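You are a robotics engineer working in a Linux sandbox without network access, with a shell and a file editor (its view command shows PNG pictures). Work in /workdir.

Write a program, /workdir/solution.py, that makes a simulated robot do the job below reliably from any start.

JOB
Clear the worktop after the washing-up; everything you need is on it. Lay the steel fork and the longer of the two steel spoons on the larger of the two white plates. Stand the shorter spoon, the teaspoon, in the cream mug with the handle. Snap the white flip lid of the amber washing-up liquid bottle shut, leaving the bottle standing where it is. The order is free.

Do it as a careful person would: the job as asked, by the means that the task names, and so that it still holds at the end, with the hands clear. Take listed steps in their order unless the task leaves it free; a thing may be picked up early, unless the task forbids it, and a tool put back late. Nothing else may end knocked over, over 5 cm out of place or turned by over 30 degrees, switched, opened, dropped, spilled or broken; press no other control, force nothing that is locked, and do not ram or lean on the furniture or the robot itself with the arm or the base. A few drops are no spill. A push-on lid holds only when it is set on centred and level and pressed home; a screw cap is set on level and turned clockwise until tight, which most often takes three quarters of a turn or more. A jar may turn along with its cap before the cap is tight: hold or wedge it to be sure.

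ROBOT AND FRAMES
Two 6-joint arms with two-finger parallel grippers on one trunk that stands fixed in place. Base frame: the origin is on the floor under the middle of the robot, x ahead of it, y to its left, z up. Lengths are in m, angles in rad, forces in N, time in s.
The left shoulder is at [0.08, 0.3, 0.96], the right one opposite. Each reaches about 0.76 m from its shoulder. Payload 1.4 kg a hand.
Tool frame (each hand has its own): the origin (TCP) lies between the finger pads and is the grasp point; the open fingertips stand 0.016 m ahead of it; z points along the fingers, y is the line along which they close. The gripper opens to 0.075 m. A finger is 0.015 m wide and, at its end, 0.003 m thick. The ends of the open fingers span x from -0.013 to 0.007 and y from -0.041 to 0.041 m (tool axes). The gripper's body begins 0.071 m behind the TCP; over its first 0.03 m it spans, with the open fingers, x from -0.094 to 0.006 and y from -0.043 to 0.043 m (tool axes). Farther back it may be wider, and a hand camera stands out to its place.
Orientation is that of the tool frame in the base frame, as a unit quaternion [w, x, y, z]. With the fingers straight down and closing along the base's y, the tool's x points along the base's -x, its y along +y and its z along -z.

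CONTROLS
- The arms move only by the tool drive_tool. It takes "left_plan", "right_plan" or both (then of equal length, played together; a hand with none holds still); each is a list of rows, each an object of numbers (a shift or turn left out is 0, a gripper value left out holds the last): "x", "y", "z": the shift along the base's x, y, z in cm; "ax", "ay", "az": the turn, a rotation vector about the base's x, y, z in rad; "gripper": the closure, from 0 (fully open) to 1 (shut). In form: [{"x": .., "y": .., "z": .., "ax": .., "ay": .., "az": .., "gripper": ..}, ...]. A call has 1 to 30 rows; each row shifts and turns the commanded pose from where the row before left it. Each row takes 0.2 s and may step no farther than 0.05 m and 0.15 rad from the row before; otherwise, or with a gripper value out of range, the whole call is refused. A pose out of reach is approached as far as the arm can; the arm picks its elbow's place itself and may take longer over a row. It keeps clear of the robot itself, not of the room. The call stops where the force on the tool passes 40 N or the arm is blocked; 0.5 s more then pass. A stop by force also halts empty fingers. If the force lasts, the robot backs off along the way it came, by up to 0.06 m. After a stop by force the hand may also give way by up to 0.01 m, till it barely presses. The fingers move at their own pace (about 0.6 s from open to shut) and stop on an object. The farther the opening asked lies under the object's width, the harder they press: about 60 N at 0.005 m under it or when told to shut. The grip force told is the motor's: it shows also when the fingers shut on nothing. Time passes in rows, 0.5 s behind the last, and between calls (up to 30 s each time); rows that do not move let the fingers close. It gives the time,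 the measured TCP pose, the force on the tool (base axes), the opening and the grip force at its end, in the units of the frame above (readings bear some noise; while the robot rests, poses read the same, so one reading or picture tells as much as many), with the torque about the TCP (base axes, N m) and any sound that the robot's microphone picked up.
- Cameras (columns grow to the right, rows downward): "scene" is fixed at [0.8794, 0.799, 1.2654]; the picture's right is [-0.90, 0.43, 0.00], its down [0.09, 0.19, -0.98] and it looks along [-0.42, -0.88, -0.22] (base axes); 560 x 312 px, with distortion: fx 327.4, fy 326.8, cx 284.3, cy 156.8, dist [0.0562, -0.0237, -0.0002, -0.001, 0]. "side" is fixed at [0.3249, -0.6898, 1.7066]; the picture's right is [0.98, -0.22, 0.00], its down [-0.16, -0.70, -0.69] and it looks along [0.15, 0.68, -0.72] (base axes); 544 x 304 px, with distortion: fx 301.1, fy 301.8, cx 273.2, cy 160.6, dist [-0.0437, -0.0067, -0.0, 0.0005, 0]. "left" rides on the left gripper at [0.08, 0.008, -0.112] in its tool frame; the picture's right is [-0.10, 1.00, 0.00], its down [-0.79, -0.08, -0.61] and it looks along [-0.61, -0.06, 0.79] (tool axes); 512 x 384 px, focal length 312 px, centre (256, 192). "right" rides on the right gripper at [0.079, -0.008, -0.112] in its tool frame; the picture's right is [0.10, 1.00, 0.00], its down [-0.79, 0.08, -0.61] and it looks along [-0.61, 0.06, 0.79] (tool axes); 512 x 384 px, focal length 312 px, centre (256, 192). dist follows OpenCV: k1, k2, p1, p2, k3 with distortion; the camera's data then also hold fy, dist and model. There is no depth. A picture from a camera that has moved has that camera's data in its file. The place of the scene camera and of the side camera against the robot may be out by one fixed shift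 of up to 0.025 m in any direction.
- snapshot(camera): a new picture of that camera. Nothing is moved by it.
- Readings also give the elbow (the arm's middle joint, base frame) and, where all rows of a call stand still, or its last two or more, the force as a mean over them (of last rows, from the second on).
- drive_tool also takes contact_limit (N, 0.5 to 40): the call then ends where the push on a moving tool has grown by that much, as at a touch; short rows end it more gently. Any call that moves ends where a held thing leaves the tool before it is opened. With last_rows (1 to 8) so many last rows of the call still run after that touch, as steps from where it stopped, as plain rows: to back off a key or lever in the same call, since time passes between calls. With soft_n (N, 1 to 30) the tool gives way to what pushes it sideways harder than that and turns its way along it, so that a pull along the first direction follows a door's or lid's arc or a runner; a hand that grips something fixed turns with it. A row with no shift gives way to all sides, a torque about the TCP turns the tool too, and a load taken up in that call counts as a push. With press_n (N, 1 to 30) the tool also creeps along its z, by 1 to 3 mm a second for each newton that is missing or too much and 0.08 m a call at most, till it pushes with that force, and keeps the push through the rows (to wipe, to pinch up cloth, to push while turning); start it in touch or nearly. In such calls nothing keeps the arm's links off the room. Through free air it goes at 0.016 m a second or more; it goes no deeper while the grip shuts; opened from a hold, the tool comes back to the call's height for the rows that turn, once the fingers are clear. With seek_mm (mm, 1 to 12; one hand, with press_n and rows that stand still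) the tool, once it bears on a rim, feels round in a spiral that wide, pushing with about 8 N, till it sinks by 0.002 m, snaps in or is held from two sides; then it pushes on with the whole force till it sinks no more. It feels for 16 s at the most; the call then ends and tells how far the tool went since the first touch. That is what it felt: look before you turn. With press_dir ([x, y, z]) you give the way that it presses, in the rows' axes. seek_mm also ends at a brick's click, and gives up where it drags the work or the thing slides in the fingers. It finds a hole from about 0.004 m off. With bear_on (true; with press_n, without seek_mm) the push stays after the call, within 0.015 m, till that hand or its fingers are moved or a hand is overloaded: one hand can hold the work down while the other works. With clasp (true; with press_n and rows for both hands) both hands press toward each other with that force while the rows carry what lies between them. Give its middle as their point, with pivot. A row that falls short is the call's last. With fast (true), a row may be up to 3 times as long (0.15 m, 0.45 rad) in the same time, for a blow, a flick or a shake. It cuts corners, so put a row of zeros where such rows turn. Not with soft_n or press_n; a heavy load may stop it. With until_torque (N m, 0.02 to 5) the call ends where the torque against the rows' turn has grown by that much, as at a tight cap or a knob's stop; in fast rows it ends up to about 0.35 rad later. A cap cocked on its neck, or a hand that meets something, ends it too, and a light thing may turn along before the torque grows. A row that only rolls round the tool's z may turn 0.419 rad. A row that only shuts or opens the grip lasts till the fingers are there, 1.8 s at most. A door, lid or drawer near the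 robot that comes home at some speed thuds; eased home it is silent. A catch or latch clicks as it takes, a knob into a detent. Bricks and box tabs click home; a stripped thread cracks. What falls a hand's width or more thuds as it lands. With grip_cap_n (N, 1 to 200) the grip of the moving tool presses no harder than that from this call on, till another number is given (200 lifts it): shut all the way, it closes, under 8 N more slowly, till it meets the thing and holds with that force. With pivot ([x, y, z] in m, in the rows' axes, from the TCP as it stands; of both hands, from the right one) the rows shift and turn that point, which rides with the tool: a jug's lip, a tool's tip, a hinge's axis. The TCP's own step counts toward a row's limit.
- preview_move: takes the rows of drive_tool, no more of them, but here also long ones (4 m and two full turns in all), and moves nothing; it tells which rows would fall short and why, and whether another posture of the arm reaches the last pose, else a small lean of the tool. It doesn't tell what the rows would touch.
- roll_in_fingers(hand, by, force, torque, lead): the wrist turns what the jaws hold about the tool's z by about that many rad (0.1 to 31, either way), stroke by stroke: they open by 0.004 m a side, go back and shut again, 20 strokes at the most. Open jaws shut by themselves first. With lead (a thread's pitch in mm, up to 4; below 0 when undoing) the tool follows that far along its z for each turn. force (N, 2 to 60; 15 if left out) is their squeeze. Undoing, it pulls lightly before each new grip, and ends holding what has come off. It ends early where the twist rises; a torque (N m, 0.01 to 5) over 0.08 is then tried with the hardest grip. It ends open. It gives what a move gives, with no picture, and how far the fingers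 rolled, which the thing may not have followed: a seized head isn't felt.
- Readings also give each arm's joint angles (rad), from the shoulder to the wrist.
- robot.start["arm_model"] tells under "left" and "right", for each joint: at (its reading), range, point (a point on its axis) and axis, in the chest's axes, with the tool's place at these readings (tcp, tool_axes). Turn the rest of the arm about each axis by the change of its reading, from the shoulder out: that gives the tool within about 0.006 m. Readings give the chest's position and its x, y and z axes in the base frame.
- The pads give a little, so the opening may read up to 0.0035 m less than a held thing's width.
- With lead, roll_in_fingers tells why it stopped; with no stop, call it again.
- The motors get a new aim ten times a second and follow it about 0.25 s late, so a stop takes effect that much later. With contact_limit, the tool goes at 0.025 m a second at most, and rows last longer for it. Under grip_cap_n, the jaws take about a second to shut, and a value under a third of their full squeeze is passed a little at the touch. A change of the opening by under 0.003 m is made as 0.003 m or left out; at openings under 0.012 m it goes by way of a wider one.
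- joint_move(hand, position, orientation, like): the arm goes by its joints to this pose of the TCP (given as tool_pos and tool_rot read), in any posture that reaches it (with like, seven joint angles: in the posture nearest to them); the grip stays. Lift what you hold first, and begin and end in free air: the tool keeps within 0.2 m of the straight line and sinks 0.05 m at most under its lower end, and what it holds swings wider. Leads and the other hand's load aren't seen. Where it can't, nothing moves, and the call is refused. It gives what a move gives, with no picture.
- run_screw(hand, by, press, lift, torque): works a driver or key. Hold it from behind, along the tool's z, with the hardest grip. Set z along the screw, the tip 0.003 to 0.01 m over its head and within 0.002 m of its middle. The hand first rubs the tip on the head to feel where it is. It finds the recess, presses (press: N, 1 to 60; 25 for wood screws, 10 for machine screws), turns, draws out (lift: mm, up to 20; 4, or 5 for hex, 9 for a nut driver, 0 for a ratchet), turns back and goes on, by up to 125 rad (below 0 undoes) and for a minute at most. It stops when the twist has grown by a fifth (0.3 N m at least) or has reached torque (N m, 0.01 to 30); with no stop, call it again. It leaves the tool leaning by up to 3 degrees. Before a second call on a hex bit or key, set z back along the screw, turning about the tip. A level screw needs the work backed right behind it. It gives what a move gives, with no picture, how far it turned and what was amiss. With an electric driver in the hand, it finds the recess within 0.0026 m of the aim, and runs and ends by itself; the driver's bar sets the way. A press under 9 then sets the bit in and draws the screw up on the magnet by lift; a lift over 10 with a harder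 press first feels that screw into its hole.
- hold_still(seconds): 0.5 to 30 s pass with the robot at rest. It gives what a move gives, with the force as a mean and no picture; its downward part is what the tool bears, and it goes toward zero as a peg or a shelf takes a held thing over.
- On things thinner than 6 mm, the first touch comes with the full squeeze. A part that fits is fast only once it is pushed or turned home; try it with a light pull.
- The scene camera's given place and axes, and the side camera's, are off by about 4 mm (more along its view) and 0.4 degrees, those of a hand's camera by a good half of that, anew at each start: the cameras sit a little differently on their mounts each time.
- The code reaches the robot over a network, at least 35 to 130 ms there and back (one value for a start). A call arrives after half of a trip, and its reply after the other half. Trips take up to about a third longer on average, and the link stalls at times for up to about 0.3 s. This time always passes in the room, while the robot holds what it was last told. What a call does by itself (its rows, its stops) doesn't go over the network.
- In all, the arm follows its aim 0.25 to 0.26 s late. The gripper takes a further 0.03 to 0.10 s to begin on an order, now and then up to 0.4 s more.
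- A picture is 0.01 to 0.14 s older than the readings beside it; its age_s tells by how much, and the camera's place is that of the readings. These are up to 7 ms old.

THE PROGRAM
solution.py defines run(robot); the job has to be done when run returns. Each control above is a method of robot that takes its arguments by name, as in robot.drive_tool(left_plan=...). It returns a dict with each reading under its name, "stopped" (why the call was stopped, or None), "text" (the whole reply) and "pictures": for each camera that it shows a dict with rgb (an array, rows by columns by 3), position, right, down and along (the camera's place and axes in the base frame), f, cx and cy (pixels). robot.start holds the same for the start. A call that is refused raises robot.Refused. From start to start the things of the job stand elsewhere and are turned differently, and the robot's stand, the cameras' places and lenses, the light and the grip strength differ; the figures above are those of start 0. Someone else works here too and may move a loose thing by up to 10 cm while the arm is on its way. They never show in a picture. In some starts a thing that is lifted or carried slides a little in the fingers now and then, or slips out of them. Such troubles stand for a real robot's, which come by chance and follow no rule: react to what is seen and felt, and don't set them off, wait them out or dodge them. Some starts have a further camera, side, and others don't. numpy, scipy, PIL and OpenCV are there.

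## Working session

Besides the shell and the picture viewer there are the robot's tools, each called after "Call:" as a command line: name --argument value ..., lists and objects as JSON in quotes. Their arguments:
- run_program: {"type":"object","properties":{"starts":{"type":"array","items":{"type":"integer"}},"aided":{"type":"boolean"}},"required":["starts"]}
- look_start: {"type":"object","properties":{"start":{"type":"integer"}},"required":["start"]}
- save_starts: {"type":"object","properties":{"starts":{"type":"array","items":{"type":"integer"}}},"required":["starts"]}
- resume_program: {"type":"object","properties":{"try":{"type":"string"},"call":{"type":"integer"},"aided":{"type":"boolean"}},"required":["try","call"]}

Start 0 reads:
time_s: 0.0
left_tool_pos: [0.3061, 0.3022, 0.8846]
left_tool_rot: [0.001, 0.0, 1.0, 0.003]
left_contact_force: [0.0, 0.4, -0.3]
left_ft_torque: [-0.01, 0.04, -0.01]
left_width: 0.075
left_grasp_force: 0.1
left_joint angles: [-0.005, 0.14, 0.0, 2.065, 0.935, 1.576, -0.005]
left_elbow: [0.117, 0.3, 1.2212]
right_tool_pos: [0.3065, -0.2981, 0.8843]
right_tool_rot: [0.002, -0.004, 1.0, 0.004]
right_contact_force: [-1.0, 0.2, 0.7]
right_ft_torque: [-0.01, 0.01, 0.0]
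right_width: 0.075
right_grasp_force: 0.1
right_joint angles: [0.005, 0.14, 0.0, 2.065, 0.935, 1.564, -0.005]
right_elbow: [0.117, -0.2999, 1.2208]
chest position: [-0.0, -0.0, 0.9601]
chest axes: [[1.0, 0.0, 0.0], [0.0, 1.0, 0.0], [0.0, 0.0, 1.0]]
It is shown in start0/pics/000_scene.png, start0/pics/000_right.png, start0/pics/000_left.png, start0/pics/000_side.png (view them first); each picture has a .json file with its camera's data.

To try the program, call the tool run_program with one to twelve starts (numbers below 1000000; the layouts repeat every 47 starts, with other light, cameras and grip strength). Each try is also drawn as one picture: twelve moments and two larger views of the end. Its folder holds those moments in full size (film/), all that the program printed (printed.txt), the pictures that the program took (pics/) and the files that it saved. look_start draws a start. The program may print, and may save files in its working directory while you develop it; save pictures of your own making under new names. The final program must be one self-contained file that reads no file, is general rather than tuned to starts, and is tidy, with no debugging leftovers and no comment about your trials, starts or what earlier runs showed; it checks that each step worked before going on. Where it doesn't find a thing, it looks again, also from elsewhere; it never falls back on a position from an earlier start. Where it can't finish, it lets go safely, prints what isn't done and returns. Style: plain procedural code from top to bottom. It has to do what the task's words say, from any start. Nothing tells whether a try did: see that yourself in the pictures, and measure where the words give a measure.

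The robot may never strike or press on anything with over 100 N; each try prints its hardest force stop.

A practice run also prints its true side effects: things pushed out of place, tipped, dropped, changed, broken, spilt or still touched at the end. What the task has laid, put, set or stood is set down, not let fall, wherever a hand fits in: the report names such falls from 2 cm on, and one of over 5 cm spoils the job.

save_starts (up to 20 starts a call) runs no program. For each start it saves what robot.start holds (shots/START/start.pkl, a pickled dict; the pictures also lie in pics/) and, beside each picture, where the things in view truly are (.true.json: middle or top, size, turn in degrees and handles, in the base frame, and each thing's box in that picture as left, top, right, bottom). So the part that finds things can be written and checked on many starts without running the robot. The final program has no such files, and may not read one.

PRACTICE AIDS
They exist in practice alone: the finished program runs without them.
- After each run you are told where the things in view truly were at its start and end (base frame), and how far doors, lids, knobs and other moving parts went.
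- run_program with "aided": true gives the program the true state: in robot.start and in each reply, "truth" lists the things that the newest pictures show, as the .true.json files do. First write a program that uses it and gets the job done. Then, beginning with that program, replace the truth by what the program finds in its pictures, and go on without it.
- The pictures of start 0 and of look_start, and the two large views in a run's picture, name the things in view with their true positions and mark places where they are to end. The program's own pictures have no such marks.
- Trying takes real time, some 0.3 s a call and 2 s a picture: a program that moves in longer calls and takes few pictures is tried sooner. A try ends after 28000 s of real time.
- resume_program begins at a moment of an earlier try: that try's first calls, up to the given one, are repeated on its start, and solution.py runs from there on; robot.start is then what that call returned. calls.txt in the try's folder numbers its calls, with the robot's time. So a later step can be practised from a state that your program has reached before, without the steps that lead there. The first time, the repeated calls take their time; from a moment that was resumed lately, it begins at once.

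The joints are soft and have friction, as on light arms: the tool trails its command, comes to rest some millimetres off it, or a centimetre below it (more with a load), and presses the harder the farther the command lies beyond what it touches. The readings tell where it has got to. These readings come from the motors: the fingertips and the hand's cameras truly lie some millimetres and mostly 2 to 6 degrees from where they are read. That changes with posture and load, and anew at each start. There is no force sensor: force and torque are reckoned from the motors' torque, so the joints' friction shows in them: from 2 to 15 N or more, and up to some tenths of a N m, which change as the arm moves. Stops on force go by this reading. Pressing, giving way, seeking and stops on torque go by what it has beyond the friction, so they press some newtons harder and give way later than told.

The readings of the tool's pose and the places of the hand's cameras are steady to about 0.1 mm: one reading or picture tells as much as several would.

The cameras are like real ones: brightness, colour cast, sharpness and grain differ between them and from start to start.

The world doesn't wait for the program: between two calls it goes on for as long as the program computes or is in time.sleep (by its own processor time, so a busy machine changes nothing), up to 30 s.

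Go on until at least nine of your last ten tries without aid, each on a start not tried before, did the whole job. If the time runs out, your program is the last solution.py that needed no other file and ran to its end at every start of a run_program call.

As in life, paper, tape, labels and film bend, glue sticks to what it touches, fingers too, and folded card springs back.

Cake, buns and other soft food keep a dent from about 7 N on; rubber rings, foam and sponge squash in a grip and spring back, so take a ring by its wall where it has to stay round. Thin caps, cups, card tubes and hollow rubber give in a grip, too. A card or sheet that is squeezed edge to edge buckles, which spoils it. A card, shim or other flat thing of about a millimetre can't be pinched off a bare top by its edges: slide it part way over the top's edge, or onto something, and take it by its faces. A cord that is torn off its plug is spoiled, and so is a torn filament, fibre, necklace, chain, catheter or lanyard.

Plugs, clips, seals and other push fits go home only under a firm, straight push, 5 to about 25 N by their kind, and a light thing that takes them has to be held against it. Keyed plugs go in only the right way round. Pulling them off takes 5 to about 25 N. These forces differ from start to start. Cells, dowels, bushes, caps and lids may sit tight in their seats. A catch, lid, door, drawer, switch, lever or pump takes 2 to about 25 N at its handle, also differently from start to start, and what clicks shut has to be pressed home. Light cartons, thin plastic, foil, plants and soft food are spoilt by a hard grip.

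```bash
cd /workdir; ls -laR . | head -50; cat start0/pics/*.json; nproc; free -g; python3 -c "import cv2, scipy, numpy; print(cv2.__version__, scipy.__version__, numpy.__version__)"; pip list 2>/dev/null
```

```text
.:
total 16
drwxr-xr-x  4 agent agent 4096 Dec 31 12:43 .
drwxr-xr-x 22 root  root  4096 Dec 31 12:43 ..
drwxr-xr-x  2 agent agent 4096 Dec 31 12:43 pics
drwxr-xr-x  3 agent agent 4096 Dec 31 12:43 start0

./pics:
total 8
drwxr-xr-x 2 agent agent 4096 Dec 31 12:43 .
drwxr-xr-x 4 agent agent 4096 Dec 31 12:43 ..

./start0:
total 12
drwxr-xr-x 3 agent agent 4096 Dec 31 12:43 .
drwxr-xr-x 4 agent agent 4096 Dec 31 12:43 ..
drwxr-xr-x 2 agent agent 4096 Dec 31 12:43 pics

./start0/pics:
total 1072
drwxr-xr-x 2 agent agent   4096 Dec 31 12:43 .
drwxr-xr-x 3 agent agent   4096 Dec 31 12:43 ..
-rw-r--r-- 1 agent agent    198 Jan  1  1970 000_left.json
-rw-r--r-- 1 agent agent 262977 Jan  1  1970 000_left.png
-rw-r--r-- 1 agent agent    198 Jan  1  1970 000_right.json
-rw-r--r-- 1 agent agent 265505 Jan  1  1970 000_right.png
-rw-r--r-- 1 agent agent    275 Jan  1  1970 000_scene.json
-rw-r--r-- 1 agent agent 264724 Jan  1  1970 000_scene.png
-rw-r--r-- 1 agent agent    275 Jan  1  1970 000_side.json
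-rw-r--r-- 1 agent agent 272611 Jan  1  1970 000_side.png
{"position": [0.2261, 0.3096, 0.9952], "right": [0.096, 0.9954, 0.0066], "down": [0.7864, -0.0799, 0.6125], "along": [0.6103, -0.0536, -0.7904], "f": 311.7, "cx": 256.0, "cy": 192.0, "age_s": 0.102}{"position": [0.2266, -0.3076, 0.995], "right": [-0.1086, 0.9941, 0.0068], "down": [0.7841, 0.0815, 0.6153], "along": [0.6111, 0.0722, -0.7883], "f": 311.7, "cx": 256.0, "cy": 192.0, "age_s": 0.077}{"position": [0.8794, 0.799, 1.2654], "right": [-0.9009, 0.434, 0.0], "down": [0.0939, 0.1949, -0.9763], "along": [-0.4237, -0.8796, -0.2163], "f": 327.4, "cx": 284.3, "cy": 156.8, "fy": 326.8, "dist": [0.0562, -0.0237, -0.0002, -0.001, 0], "model": "radial", "age_s": 0.106}{"position": [0.3249, -0.6898, 1.7066], "right": [0.9754, -0.2205, 0.0], "down": [-0.159, -0.7034, -0.6927], "along": [0.1528, 0.6757, -0.7212], "f": 301.1, "cx": 273.2, "cy": 160.6, "fy": 301.8, "dist": [-0.0437, -0.0067, -0.0, 0.0005, 0], "model": "radial", "age_s": 0.077}2
               total        used        free      shared  buff/cache   available
Mem:               3           0           3           0           0           3
Swap:              0           0           0
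4.12.0 1.16.1 2.3.5
```

View /workdir/start0/pics/000_scene.png

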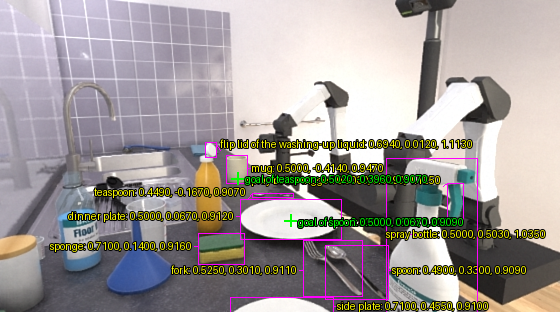

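View /workdir/start0/pics/000_side.png

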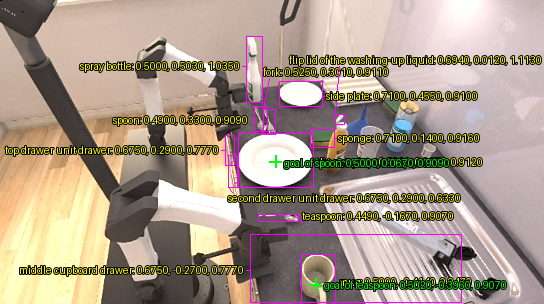

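View /workdir/start0/pics/000_left.png

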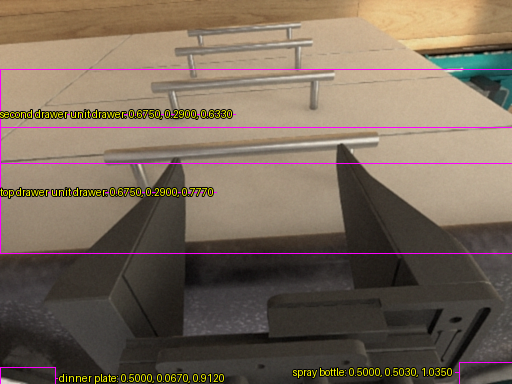

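View /workdir/start0/pics/000_right.png

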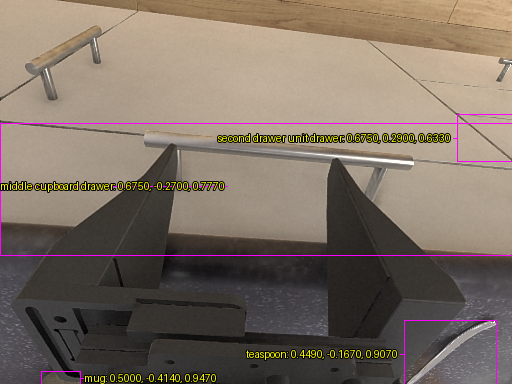

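Call:
save_starts --starts '[0,1,2,3,4,5,6,7,8,9,10,11,12,13,14,15,16,17,18,19]'

```text
shots/0: start.pkl, pics/000_scene.true.json, pics/000_right.true.json, pics/000_left.true.json, pics/000_side.true.json
shots/1: start.pkl, pics/000_scene.true.json, pics/000_right.true.json, pics/000_left.true.json, pics/000_side.true.json
shots/2: start.pkl, pics/000_scene.true.json, pics/000_right.true.json, pics/000_left.true.json, pics/000_side.true.json
shots/3: start.pkl, pics/000_scene.true.json, pics/000_right.true.json, pics/000_left.true.json, pics/000_side.true.json
shots/4: start.pkl, pics/000_scene.true.json, pics/000_right.true.json, pics/000_left.true.json, pics/000_side.true.json
shots/5: start.pkl, pics/000_scene.true.json, pics/000_right.true.json, pics/000_left.true.json, pics/000_side.true.json
shots/6: start.pkl, pics/000_scene.true.json, pics/000_right.true.json, pics/000_left.true.json, pics/000_side.true.json
shots/7: start.pkl, pics/000_scene.true.json, pics/000_right.true.json, pics/000_left.true.json, pics/000_side.true.json
shots/8: start.pkl, pics/000_scene.true.json, pics/000_right.true.json, pics/000_left.true.json, pics/000_side.true.json
shots/9: start.pkl, pics/000_scene.true.json, pics/000_right.true.json, pics/000_left.true.json, pics/000_side.true.json
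shots/10: start.pkl, pics/000_scene.true.json, pics/000_right.true.json, pics/000_left.true.json, pics/000_side.true.json
shots/11: start.pkl, pics/000_scene.true.json, pics/000_right.true.json, pics/000_left.true.json, pics/000_side.true.json
shots/12: start.pkl, pics/000_scene.true.json, pics/000_right.true.json, pics/000_left.true.json, pics/000_side.true.json
shots/13: start.pkl, pics/000_scene.true.json, pics/000_right.true.json, pics/000_left.true.json, pics/000_side.true.json
shots/14: start.pkl, pics/000_scene.true.json, pics/000_right.true.json, pics/000_left.true.json, pics/000_side.true.json
shots/15: start.pkl, pics/000_scene.true.json, pics/000_right.true.json, pics/000_left.true.json, pics/000_side.true.json
shots/16: start.pkl, pics/000_scene.true.json, pics/000_right.true.json, pics/000_left.true.json, pics/000_side.true.json
shots/17: start.pkl, pics/000_scene.true.json, pics/000_right.true.json, pics/000_left.true.json, pics/000_side.true.json
shots/18: start.pkl, pics/000_scene.true.json, pics/000_right.true.json, pics/000_left.true.json, pics/000_side.true.json
shots/19: start.pkl, pics/000_scene.true.json, pics/000_right.true.json, pics/000_left.true.json, pics/000_side.true.json
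```

```bash
cd /workdir; ls shots shots/0 shots/0/pics; cat shots/0/pics/000_scene.true.json; echo; cat shots/0/pics/000_side.true.json; python3 -c "
import pickle
s=pickle.load(open('shots/0/start.pkl','rb'))
for k,v in s.items():
    if k=='pictures':
        for c,p in v.items(): print(c,{a:(b if a!='rgb' else b.shape) for a,b in p.items()})
    else: print(k,v)
"
```

```text
shots:
0
1
10
11
12
13
14
15
16
17
18
19
2
3
4
5
6
7
8
9

shots/0:
pics
start.pkl

shots/0/pics:
000_left.json
000_left.png
000_left.true.json
000_right.json
000_right.png
000_right.true.json
000_scene.json
000_scene.png
000_scene.true.json
000_side.json
000_side.png
000_side.true.json
{"time_s": 0.0, "things": [{"name": "fork", "centre": [0.525, 0.301, 0.911], "size": [0.195, 0.025, 0.022], "yaw": -90.0, "tilt": 0, "foot_top_z": [0.9, 0.922], "handles": [[0.525, 0.328, 0.907]], "box": [303, 240, 362, 296]}, {"name": "dinner plate", "centre": [0.5, 0.067, 0.912], "size": [0.27, 0.266, 0.025], "yaw": -90.0, "tilt": 0, "foot_top_z": [0.9, 0.925], "box": [240, 199, 341, 239]}, {"name": "spoon", "centre": [0.49, 0.33, 0.909], "size": [0.189, 0.039, 0.018], "yaw": -90.0, "tilt": 0, "foot_top_z": [0.9, 0.918], "handles": [[0.49, 0.356, 0.908]], "box": [325, 245, 388, 299]}, {"name": "teaspoon", "centre": [0.449, -0.167, 0.907], "size": [0.14, 0.029, 0.014], "yaw": -21.0, "tilt": 0, "foot_top_z": [0.9, 0.914], "handles": [[0.431, -0.16, 0.907]], "box": [252, 193, 293, 197]}, {"name": "mug", "top": [0.502, -0.396, 0.907], "size": [0.051, 0.051], "yaw": -96.0}, {"name": "flip lid of the washing-up liquid", "centre": [0.694, 0.012, 1.113], "handles": [[0.698, 0.007, 1.13]], "moves": "turns", "axis": [-0.77, -0.63, 0.0], "pivot": [0.693, 0.013, 1.096], "now": 70.0, "shut_open": [0.0, 150.0], "box": [205,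 142, 216, 157]}, {"name": "mug", "centre": [0.5, -0.414, 0.947], "size": [0.116, 0.078, 0.095], "yaw": -96.0, "tilt": 0, "foot_top_z": [0.9, 0.995], "handles": [[0.495, -0.467, 0.955]], "box": [226, 155, 247, 183]}, {"name": "spray bottle", "centre": [0.5, 0.503, 1.035], "size": [0.111, 0.058, 0.27], "yaw": -90.0, "tilt": 0, "foot_top_z": [0.9, 1.17], "box": [386, 158, 477, 316]}, {"name": "top drawer unit drawer", "centre": [0.675, 0.29, 0.777], "handles": [[0.342, 0.29, 0.797]], "moves": "slides", "axis": [-1.0, 0.0, 0.0], "now": 0.0, "shut_open": [0.0, 0.665]}, {"name": "middle cupboard drawer", "centre": [0.675, -0.27, 0.777], "handles": [[0.342, -0.27, 0.797]], "moves": "slides", "axis": [-1.0, 0.0, 0.0], "now": 0.0, "shut_open": [0.0, 0.665]}, {"name": "spray bottle trigger", "centre": [0.5, 0.539, 1.125], "handles": [[0.5, 0.546, 1.12]], "moves": "turns", "axis": [-1.0, 0.0, 0.0], "pivot": [0.5, 0.535, 1.148], "now": -0.0, "shut_open": [0.0, 20.0], "box": [447, 183, 463, 219]}, {"name": "side plate", "centre": [0.71, 0.455, 0.91], "size": [0.2, 0.197, 0.02], "yaw": -90.0, "tilt": 0, "foot_top_z": [0.9, 0.92], "box": [230, 297, 333, 315]}, {"name": "sponge", "centre": [0.71, 0.14, 0.916], "corners": [[0.759, 0.162, 0.903], [0.671, 0.177, 0.903], [0.661, 0.118, 0.917], [0.749, 0.103, 0.929]], "top_z": 0.932, "box": [198, 233, 244, 264]}, {"name": "second drawer unit drawer", "centre": [0.675, 0.29, 0.633], "handles": [[0.342, 0.29, 0.653]], "moves": "slides", "axis": [-1.0, 0.0, 0.0], "now": 0.0, "shut_open": [0.0, 0.665]}]}
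{"time_s": 0.0, "things": [{"name": "fork", "centre": [0.525, 0.301, 0.911], "size": [0.195, 0.025, 0.022], "yaw": -90.0, "tilt": 0, "foot_top_z": [0.9, 0.922], "handles": [[0.525, 0.328, 0.907]], "box": [263, 109, 275, 134]}, {"name": "dinner plate", "centre": [0.5, 0.067, 0.912], "size": [0.27, 0.266, 0.025], "yaw": -90.0, "tilt": 0, "foot_top_z": [0.9, 0.925], "box": [238, 133, 313, 187]}, {"name": "spoon", "centre": [0.49, 0.33, 0.909], "size": [0.189, 0.039, 0.018], "yaw": -90.0, "tilt": 0, "foot_top_z": [0.9, 0.918], "handles": [[0.49, 0.356, 0.908]], "box": [254, 106, 267, 131]}, {"name": "teaspoon", "centre": [0.449, -0.167, 0.907], "size": [0.14, 0.029, 0.014], "yaw": -21.0, "tilt": 0, "foot_top_z": [0.9, 0.914], "handles": [[0.431, -0.16, 0.907]], "box": [258, 214, 298, 221]}, {"name": "mug", "top": [0.502, -0.396, 0.907], "size": [0.051, 0.051], "yaw": -96.0}, {"name": "flip lid of the washing-up liquid", "centre": [0.694, 0.012, 1.113], "handles": [[0.698, 0.007, 1.13]], "moves": "turns", "axis": [-0.77, -0.63, 0.0], "pivot": [0.693, 0.013, 1.096], "now": 70.0, "shut_open": [0.0, 150.0], "box": [335, 114, 344, 124]}, {"name": "mug", "centre": [0.5, -0.414, 0.947], "size": [0.116, 0.078, 0.095], "yaw": -96.0, "tilt": 0, "foot_top_z": [0.9, 0.995], "handles": [[0.495, -0.467, 0.955]], "box": [301, 254, 335, 307]}, {"name": "spray bottle", "centre": [0.5, 0.503, 1.035], "size": [0.111, 0.058, 0.27], "yaw": -90.0, "tilt": 0, "foot_top_z": [0.9, 1.17], "box": [246, 36, 262, 102]}, {"name": "top drawer unit drawer", "centre": [0.675, 0.29, 0.777], "handles": [[0.342, 0.29, 0.797]], "moves": "slides", "axis": [-1.0, 0.0, 0.0], "now": 0.0, "shut_open": [0.0, 0.665], "box": [225, 135, 234, 165]}, {"name": "middle cupboard drawer", "centre": [0.675, -0.27, 0.777], "handles":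 [[0.342, -0.27, 0.797]], "moves": "slides", "axis": [-1.0, 0.0, 0.0], "now": 0.0, "shut_open": [0.0, 0.665], "box": [250, 234, 461, 302]}, {"name": "spray bottle trigger", "centre": [0.5, 0.539, 1.125], "handles": [[0.5, 0.546, 1.12]], "moves": "turns", "axis": [-1.0, 0.0, 0.0], "pivot": [0.5, 0.535, 1.148], "now": -0.0, "shut_open": [0.0, 20.0]}, {"name": "side plate", "centre": [0.71, 0.455, 0.91], "size": [0.2, 0.197, 0.02], "yaw": -90.0, "tilt": 0, "foot_top_z": [0.9, 0.92], "box": [279, 81, 322, 106]}, {"name": "sponge", "centre": [0.71, 0.14, 0.916], "corners": [[0.759, 0.162, 0.903], [0.671, 0.177, 0.903], [0.661, 0.118, 0.917], [0.749, 0.103, 0.929]], "top_z": 0.932, "box": [310, 129, 334, 147]}, {"name": "second drawer unit drawer", "centre": [0.675, 0.29, 0.633], "handles": [[0.342, 0.29, 0.653]], "moves": "slides", "axis": [-1.0, 0.0, 0.0], "now": 0.0, "shut_open": [0.0, 0.665], "box": [228, 155, 237, 187]}]}stopped None
text time_s: 0.0
left_tool_pos: [0.3061, 0.3022, 0.8846]
left_tool_rot: [0.001, 0.0, 1.0, 0.003]
left_contact_force: [0.0, 0.4, -0.3]
left_ft_torque: [-0.01, 0.04, -0.01]
left_width: 0.075
left_grasp_force: 0.1
left_joint angles: [-0.005, 0.14, 0.0, 2.065, 0.935, 1.576, -0.005]
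left_elbow: [0.117, 0.3, 1.2212]
right_tool_pos: [0.3065, -0.2981, 0.8843]
right_tool_rot: [0.002, -0.004, 1.0, 0.004]
right_contact_force: [-1.0, 0.2, 0.7]
right_ft_torque: [-0.01, 0.01, 0.0]
right_width: 0.075
right_grasp_force: 0.1
right_joint angles: [0.005, 0.14, 0.0, 2.065, 0.935, 1.564, -0.005]
right_elbow: [0.117, -0.2999, 1.2208]
chest position: [-0.0, -0.0, 0.9601]
chest axes: [[1.0, 0.0, 0.0], [0.0, 1.0, 0.0], [0.0, 0.0, 1.0]]
time_s 0.0
left_tool_pos [0.3061, 0.3022, 0.8846]
left_tool_rot [0.001, 0.0, 1.0, 0.003]
left_contact_force [0.0, 0.4, -0.3]
left_ft_torque [-0.01, 0.04, -0.01]
left_width 0.075
left_grasp_force 0.1
left_joint angles [-0.005, 0.14, 0.0, 2.065, 0.935, 1.576, -0.005]
left_elbow [0.117, 0.3, 1.2212]
right_tool_pos [0.3065, -0.2981, 0.8843]
right_tool_rot [0.002, -0.004, 1.0, 0.004]
right_contact_force [-1.0, 0.2, 0.7]
right_ft_torque [-0.01, 0.01, 0.0]
right_width 0.075
right_grasp_force 0.1
right_joint angles [0.005, 0.14, 0.0, 2.065, 0.935, 1.564, -0.005]
right_elbow [0.117, -0.2999, 1.2208]
chest position [-0.0, -0.0, 0.9601]
chest axes [[1.0, 0.0, 0.0], [0.0, 1.0, 0.0], [0.0, 0.0, 1.0]]
scene {'position': array([0.8794, 0.799 , 1.2654]), 'right': array([-0.9009,  0.434 ,  0.    ]), 'down': array([ 0.0939,  0.1949, -0.9763]), 'along': array([-0.4237, -0.8796, -0.2163]), 'f': 327.4, 'cx': 284.3, 'cy': 156.8, 'fy': 326.8, 'dist': array([ 0.0562, -0.0237, -0.0002, -0.001 ,  0.    ]), 'model': 'radial', 'age_s': 0.106, 'rgb': (312, 560, 3)}
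right {'position': array([ 0.2266, -0.3076,  0.995 ]), 'right': array([-0.1086,  0.9941,  0.0068]), 'down': array([0.7841, 0.0815, 0.6153]), 'along': array([ 0.6111,  0.0722, -0.7883]), 'f': 311.7, 'cx': 256.0, 'cy': 192.0, 'age_s': 0.077, 'rgb': (384, 512, 3)}
left {'position': array([0.2261, 0.3096, 0.9952]), 'right': array([0.096 , 0.9954, 0.0066]), 'down': array([ 0.7864, -0.0799,  0.6125]), 'along': array([ 0.6103, -0.0536, -0.7904]), 'f': 311.7, 'cx': 256.0, 'cy': 192.0, 'age_s': 0.102, 'rgb': (384, 512, 3)}
side {'position': array([ 0.3249, -0.6898,  1.7066]), 'right': array([ 0.9754, -0.2205,  0.    ]), 'down': array([-0.159 , -0.7034, -0.6927]), 'along': array([ 0.1528,  0.6757, -0.7212]), 'f': 301.1, 'cx': 273.2, 'cy': 160.6, 'fy': 301.8, 'dist': array([-0.0437, -0.0067, -0.    ,  0.0005,  0.    ]), 'model': 'radial', 'age_s': 0.077, 'rgb': (304, 544, 3)}
arm_model {'left': {'at': [-0.00471, 0.13893, 0.0, 2.06507, 0.93619, 1.57656, -0.00489], 'range': [[-2.58309, 3.01942], [-1.53589, 2.05949], [0.0, 0.0], [0.03491, 3.05433], [-1.53589, 1.53589], [0.03491, 3.10669], [-2.05949, 2.05949]], 'point': [[0.06, 0.3, -0.0409], [0.08, 0.3001, 0.0], [0.08, 0.3001, 0.0], [0.1165, 0.3002, 0.2615], [0.3495, 0.3014, 0.1648], [0.3892, 0.3016, 0.0909], [0.3497, 0.3016, 0.0555]], 'axis': [[0.0, 0.0, -1.0], [-0.0048, 1.0, 0.0], [0.0, 0.0, 0.0], [-0.0048, 1.0, 0.0], [-0.0048, 1.0, 0.0], [1.0, 0.0048, 0.0014], [-0.0014, -0.0057, 1.0]], 'slides': [False, False, False, False, False, False, False], 'tcp': [0.3059, 0.3023, -0.0755], 'tool_axes': [[-1.0, 0.0001, -0.0014], [0.0001, 1.0, 0.0057], [0.0014, 0.0057, -1.0]]}, 'right': {'at': [0.00471, 0.13893, 0.0, 2.06455, 0.9348, 1.56434, -0.00471], 'range': [[-2.58309, 3.01942], [-1.53589, 2.05949], [0.0, 0.0], [0.03491, 3.05433], [-1.53589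, 1.53589], [0.03491, 3.10669], [-2.05949, 2.05949]], 'point': [[0.06, -0.3, -0.0409], [0.08, -0.2999, 0.0], [0.08, -0.2999, 0.0], [0.1166, -0.2997, 0.2615], [0.3496, -0.2986, 0.165], [0.3894, -0.2985, 0.0911], [0.35, -0.2984, 0.0557]], 'axis': [[0.0, 0.0, 1.0], [-0.0047, 1.0, 0.0], [0.0, 0.0, 0.0], [-0.0047, 1.0, 0.0], [-0.0047, 1.0, 0.0], [-1.0, -0.0047, -0.0034], [0.0034, 0.0065, -1.0]], 'slides': [False, False, False, False, False, False, False], 'tcp': [0.3064, -0.298, -0.0755], 'tool_axes': [[-1.0, -0.0093, -0.0034], [-0.0094, 0.9999, 0.0064], [0.0034, 0.0065, -1.0]]}}
```

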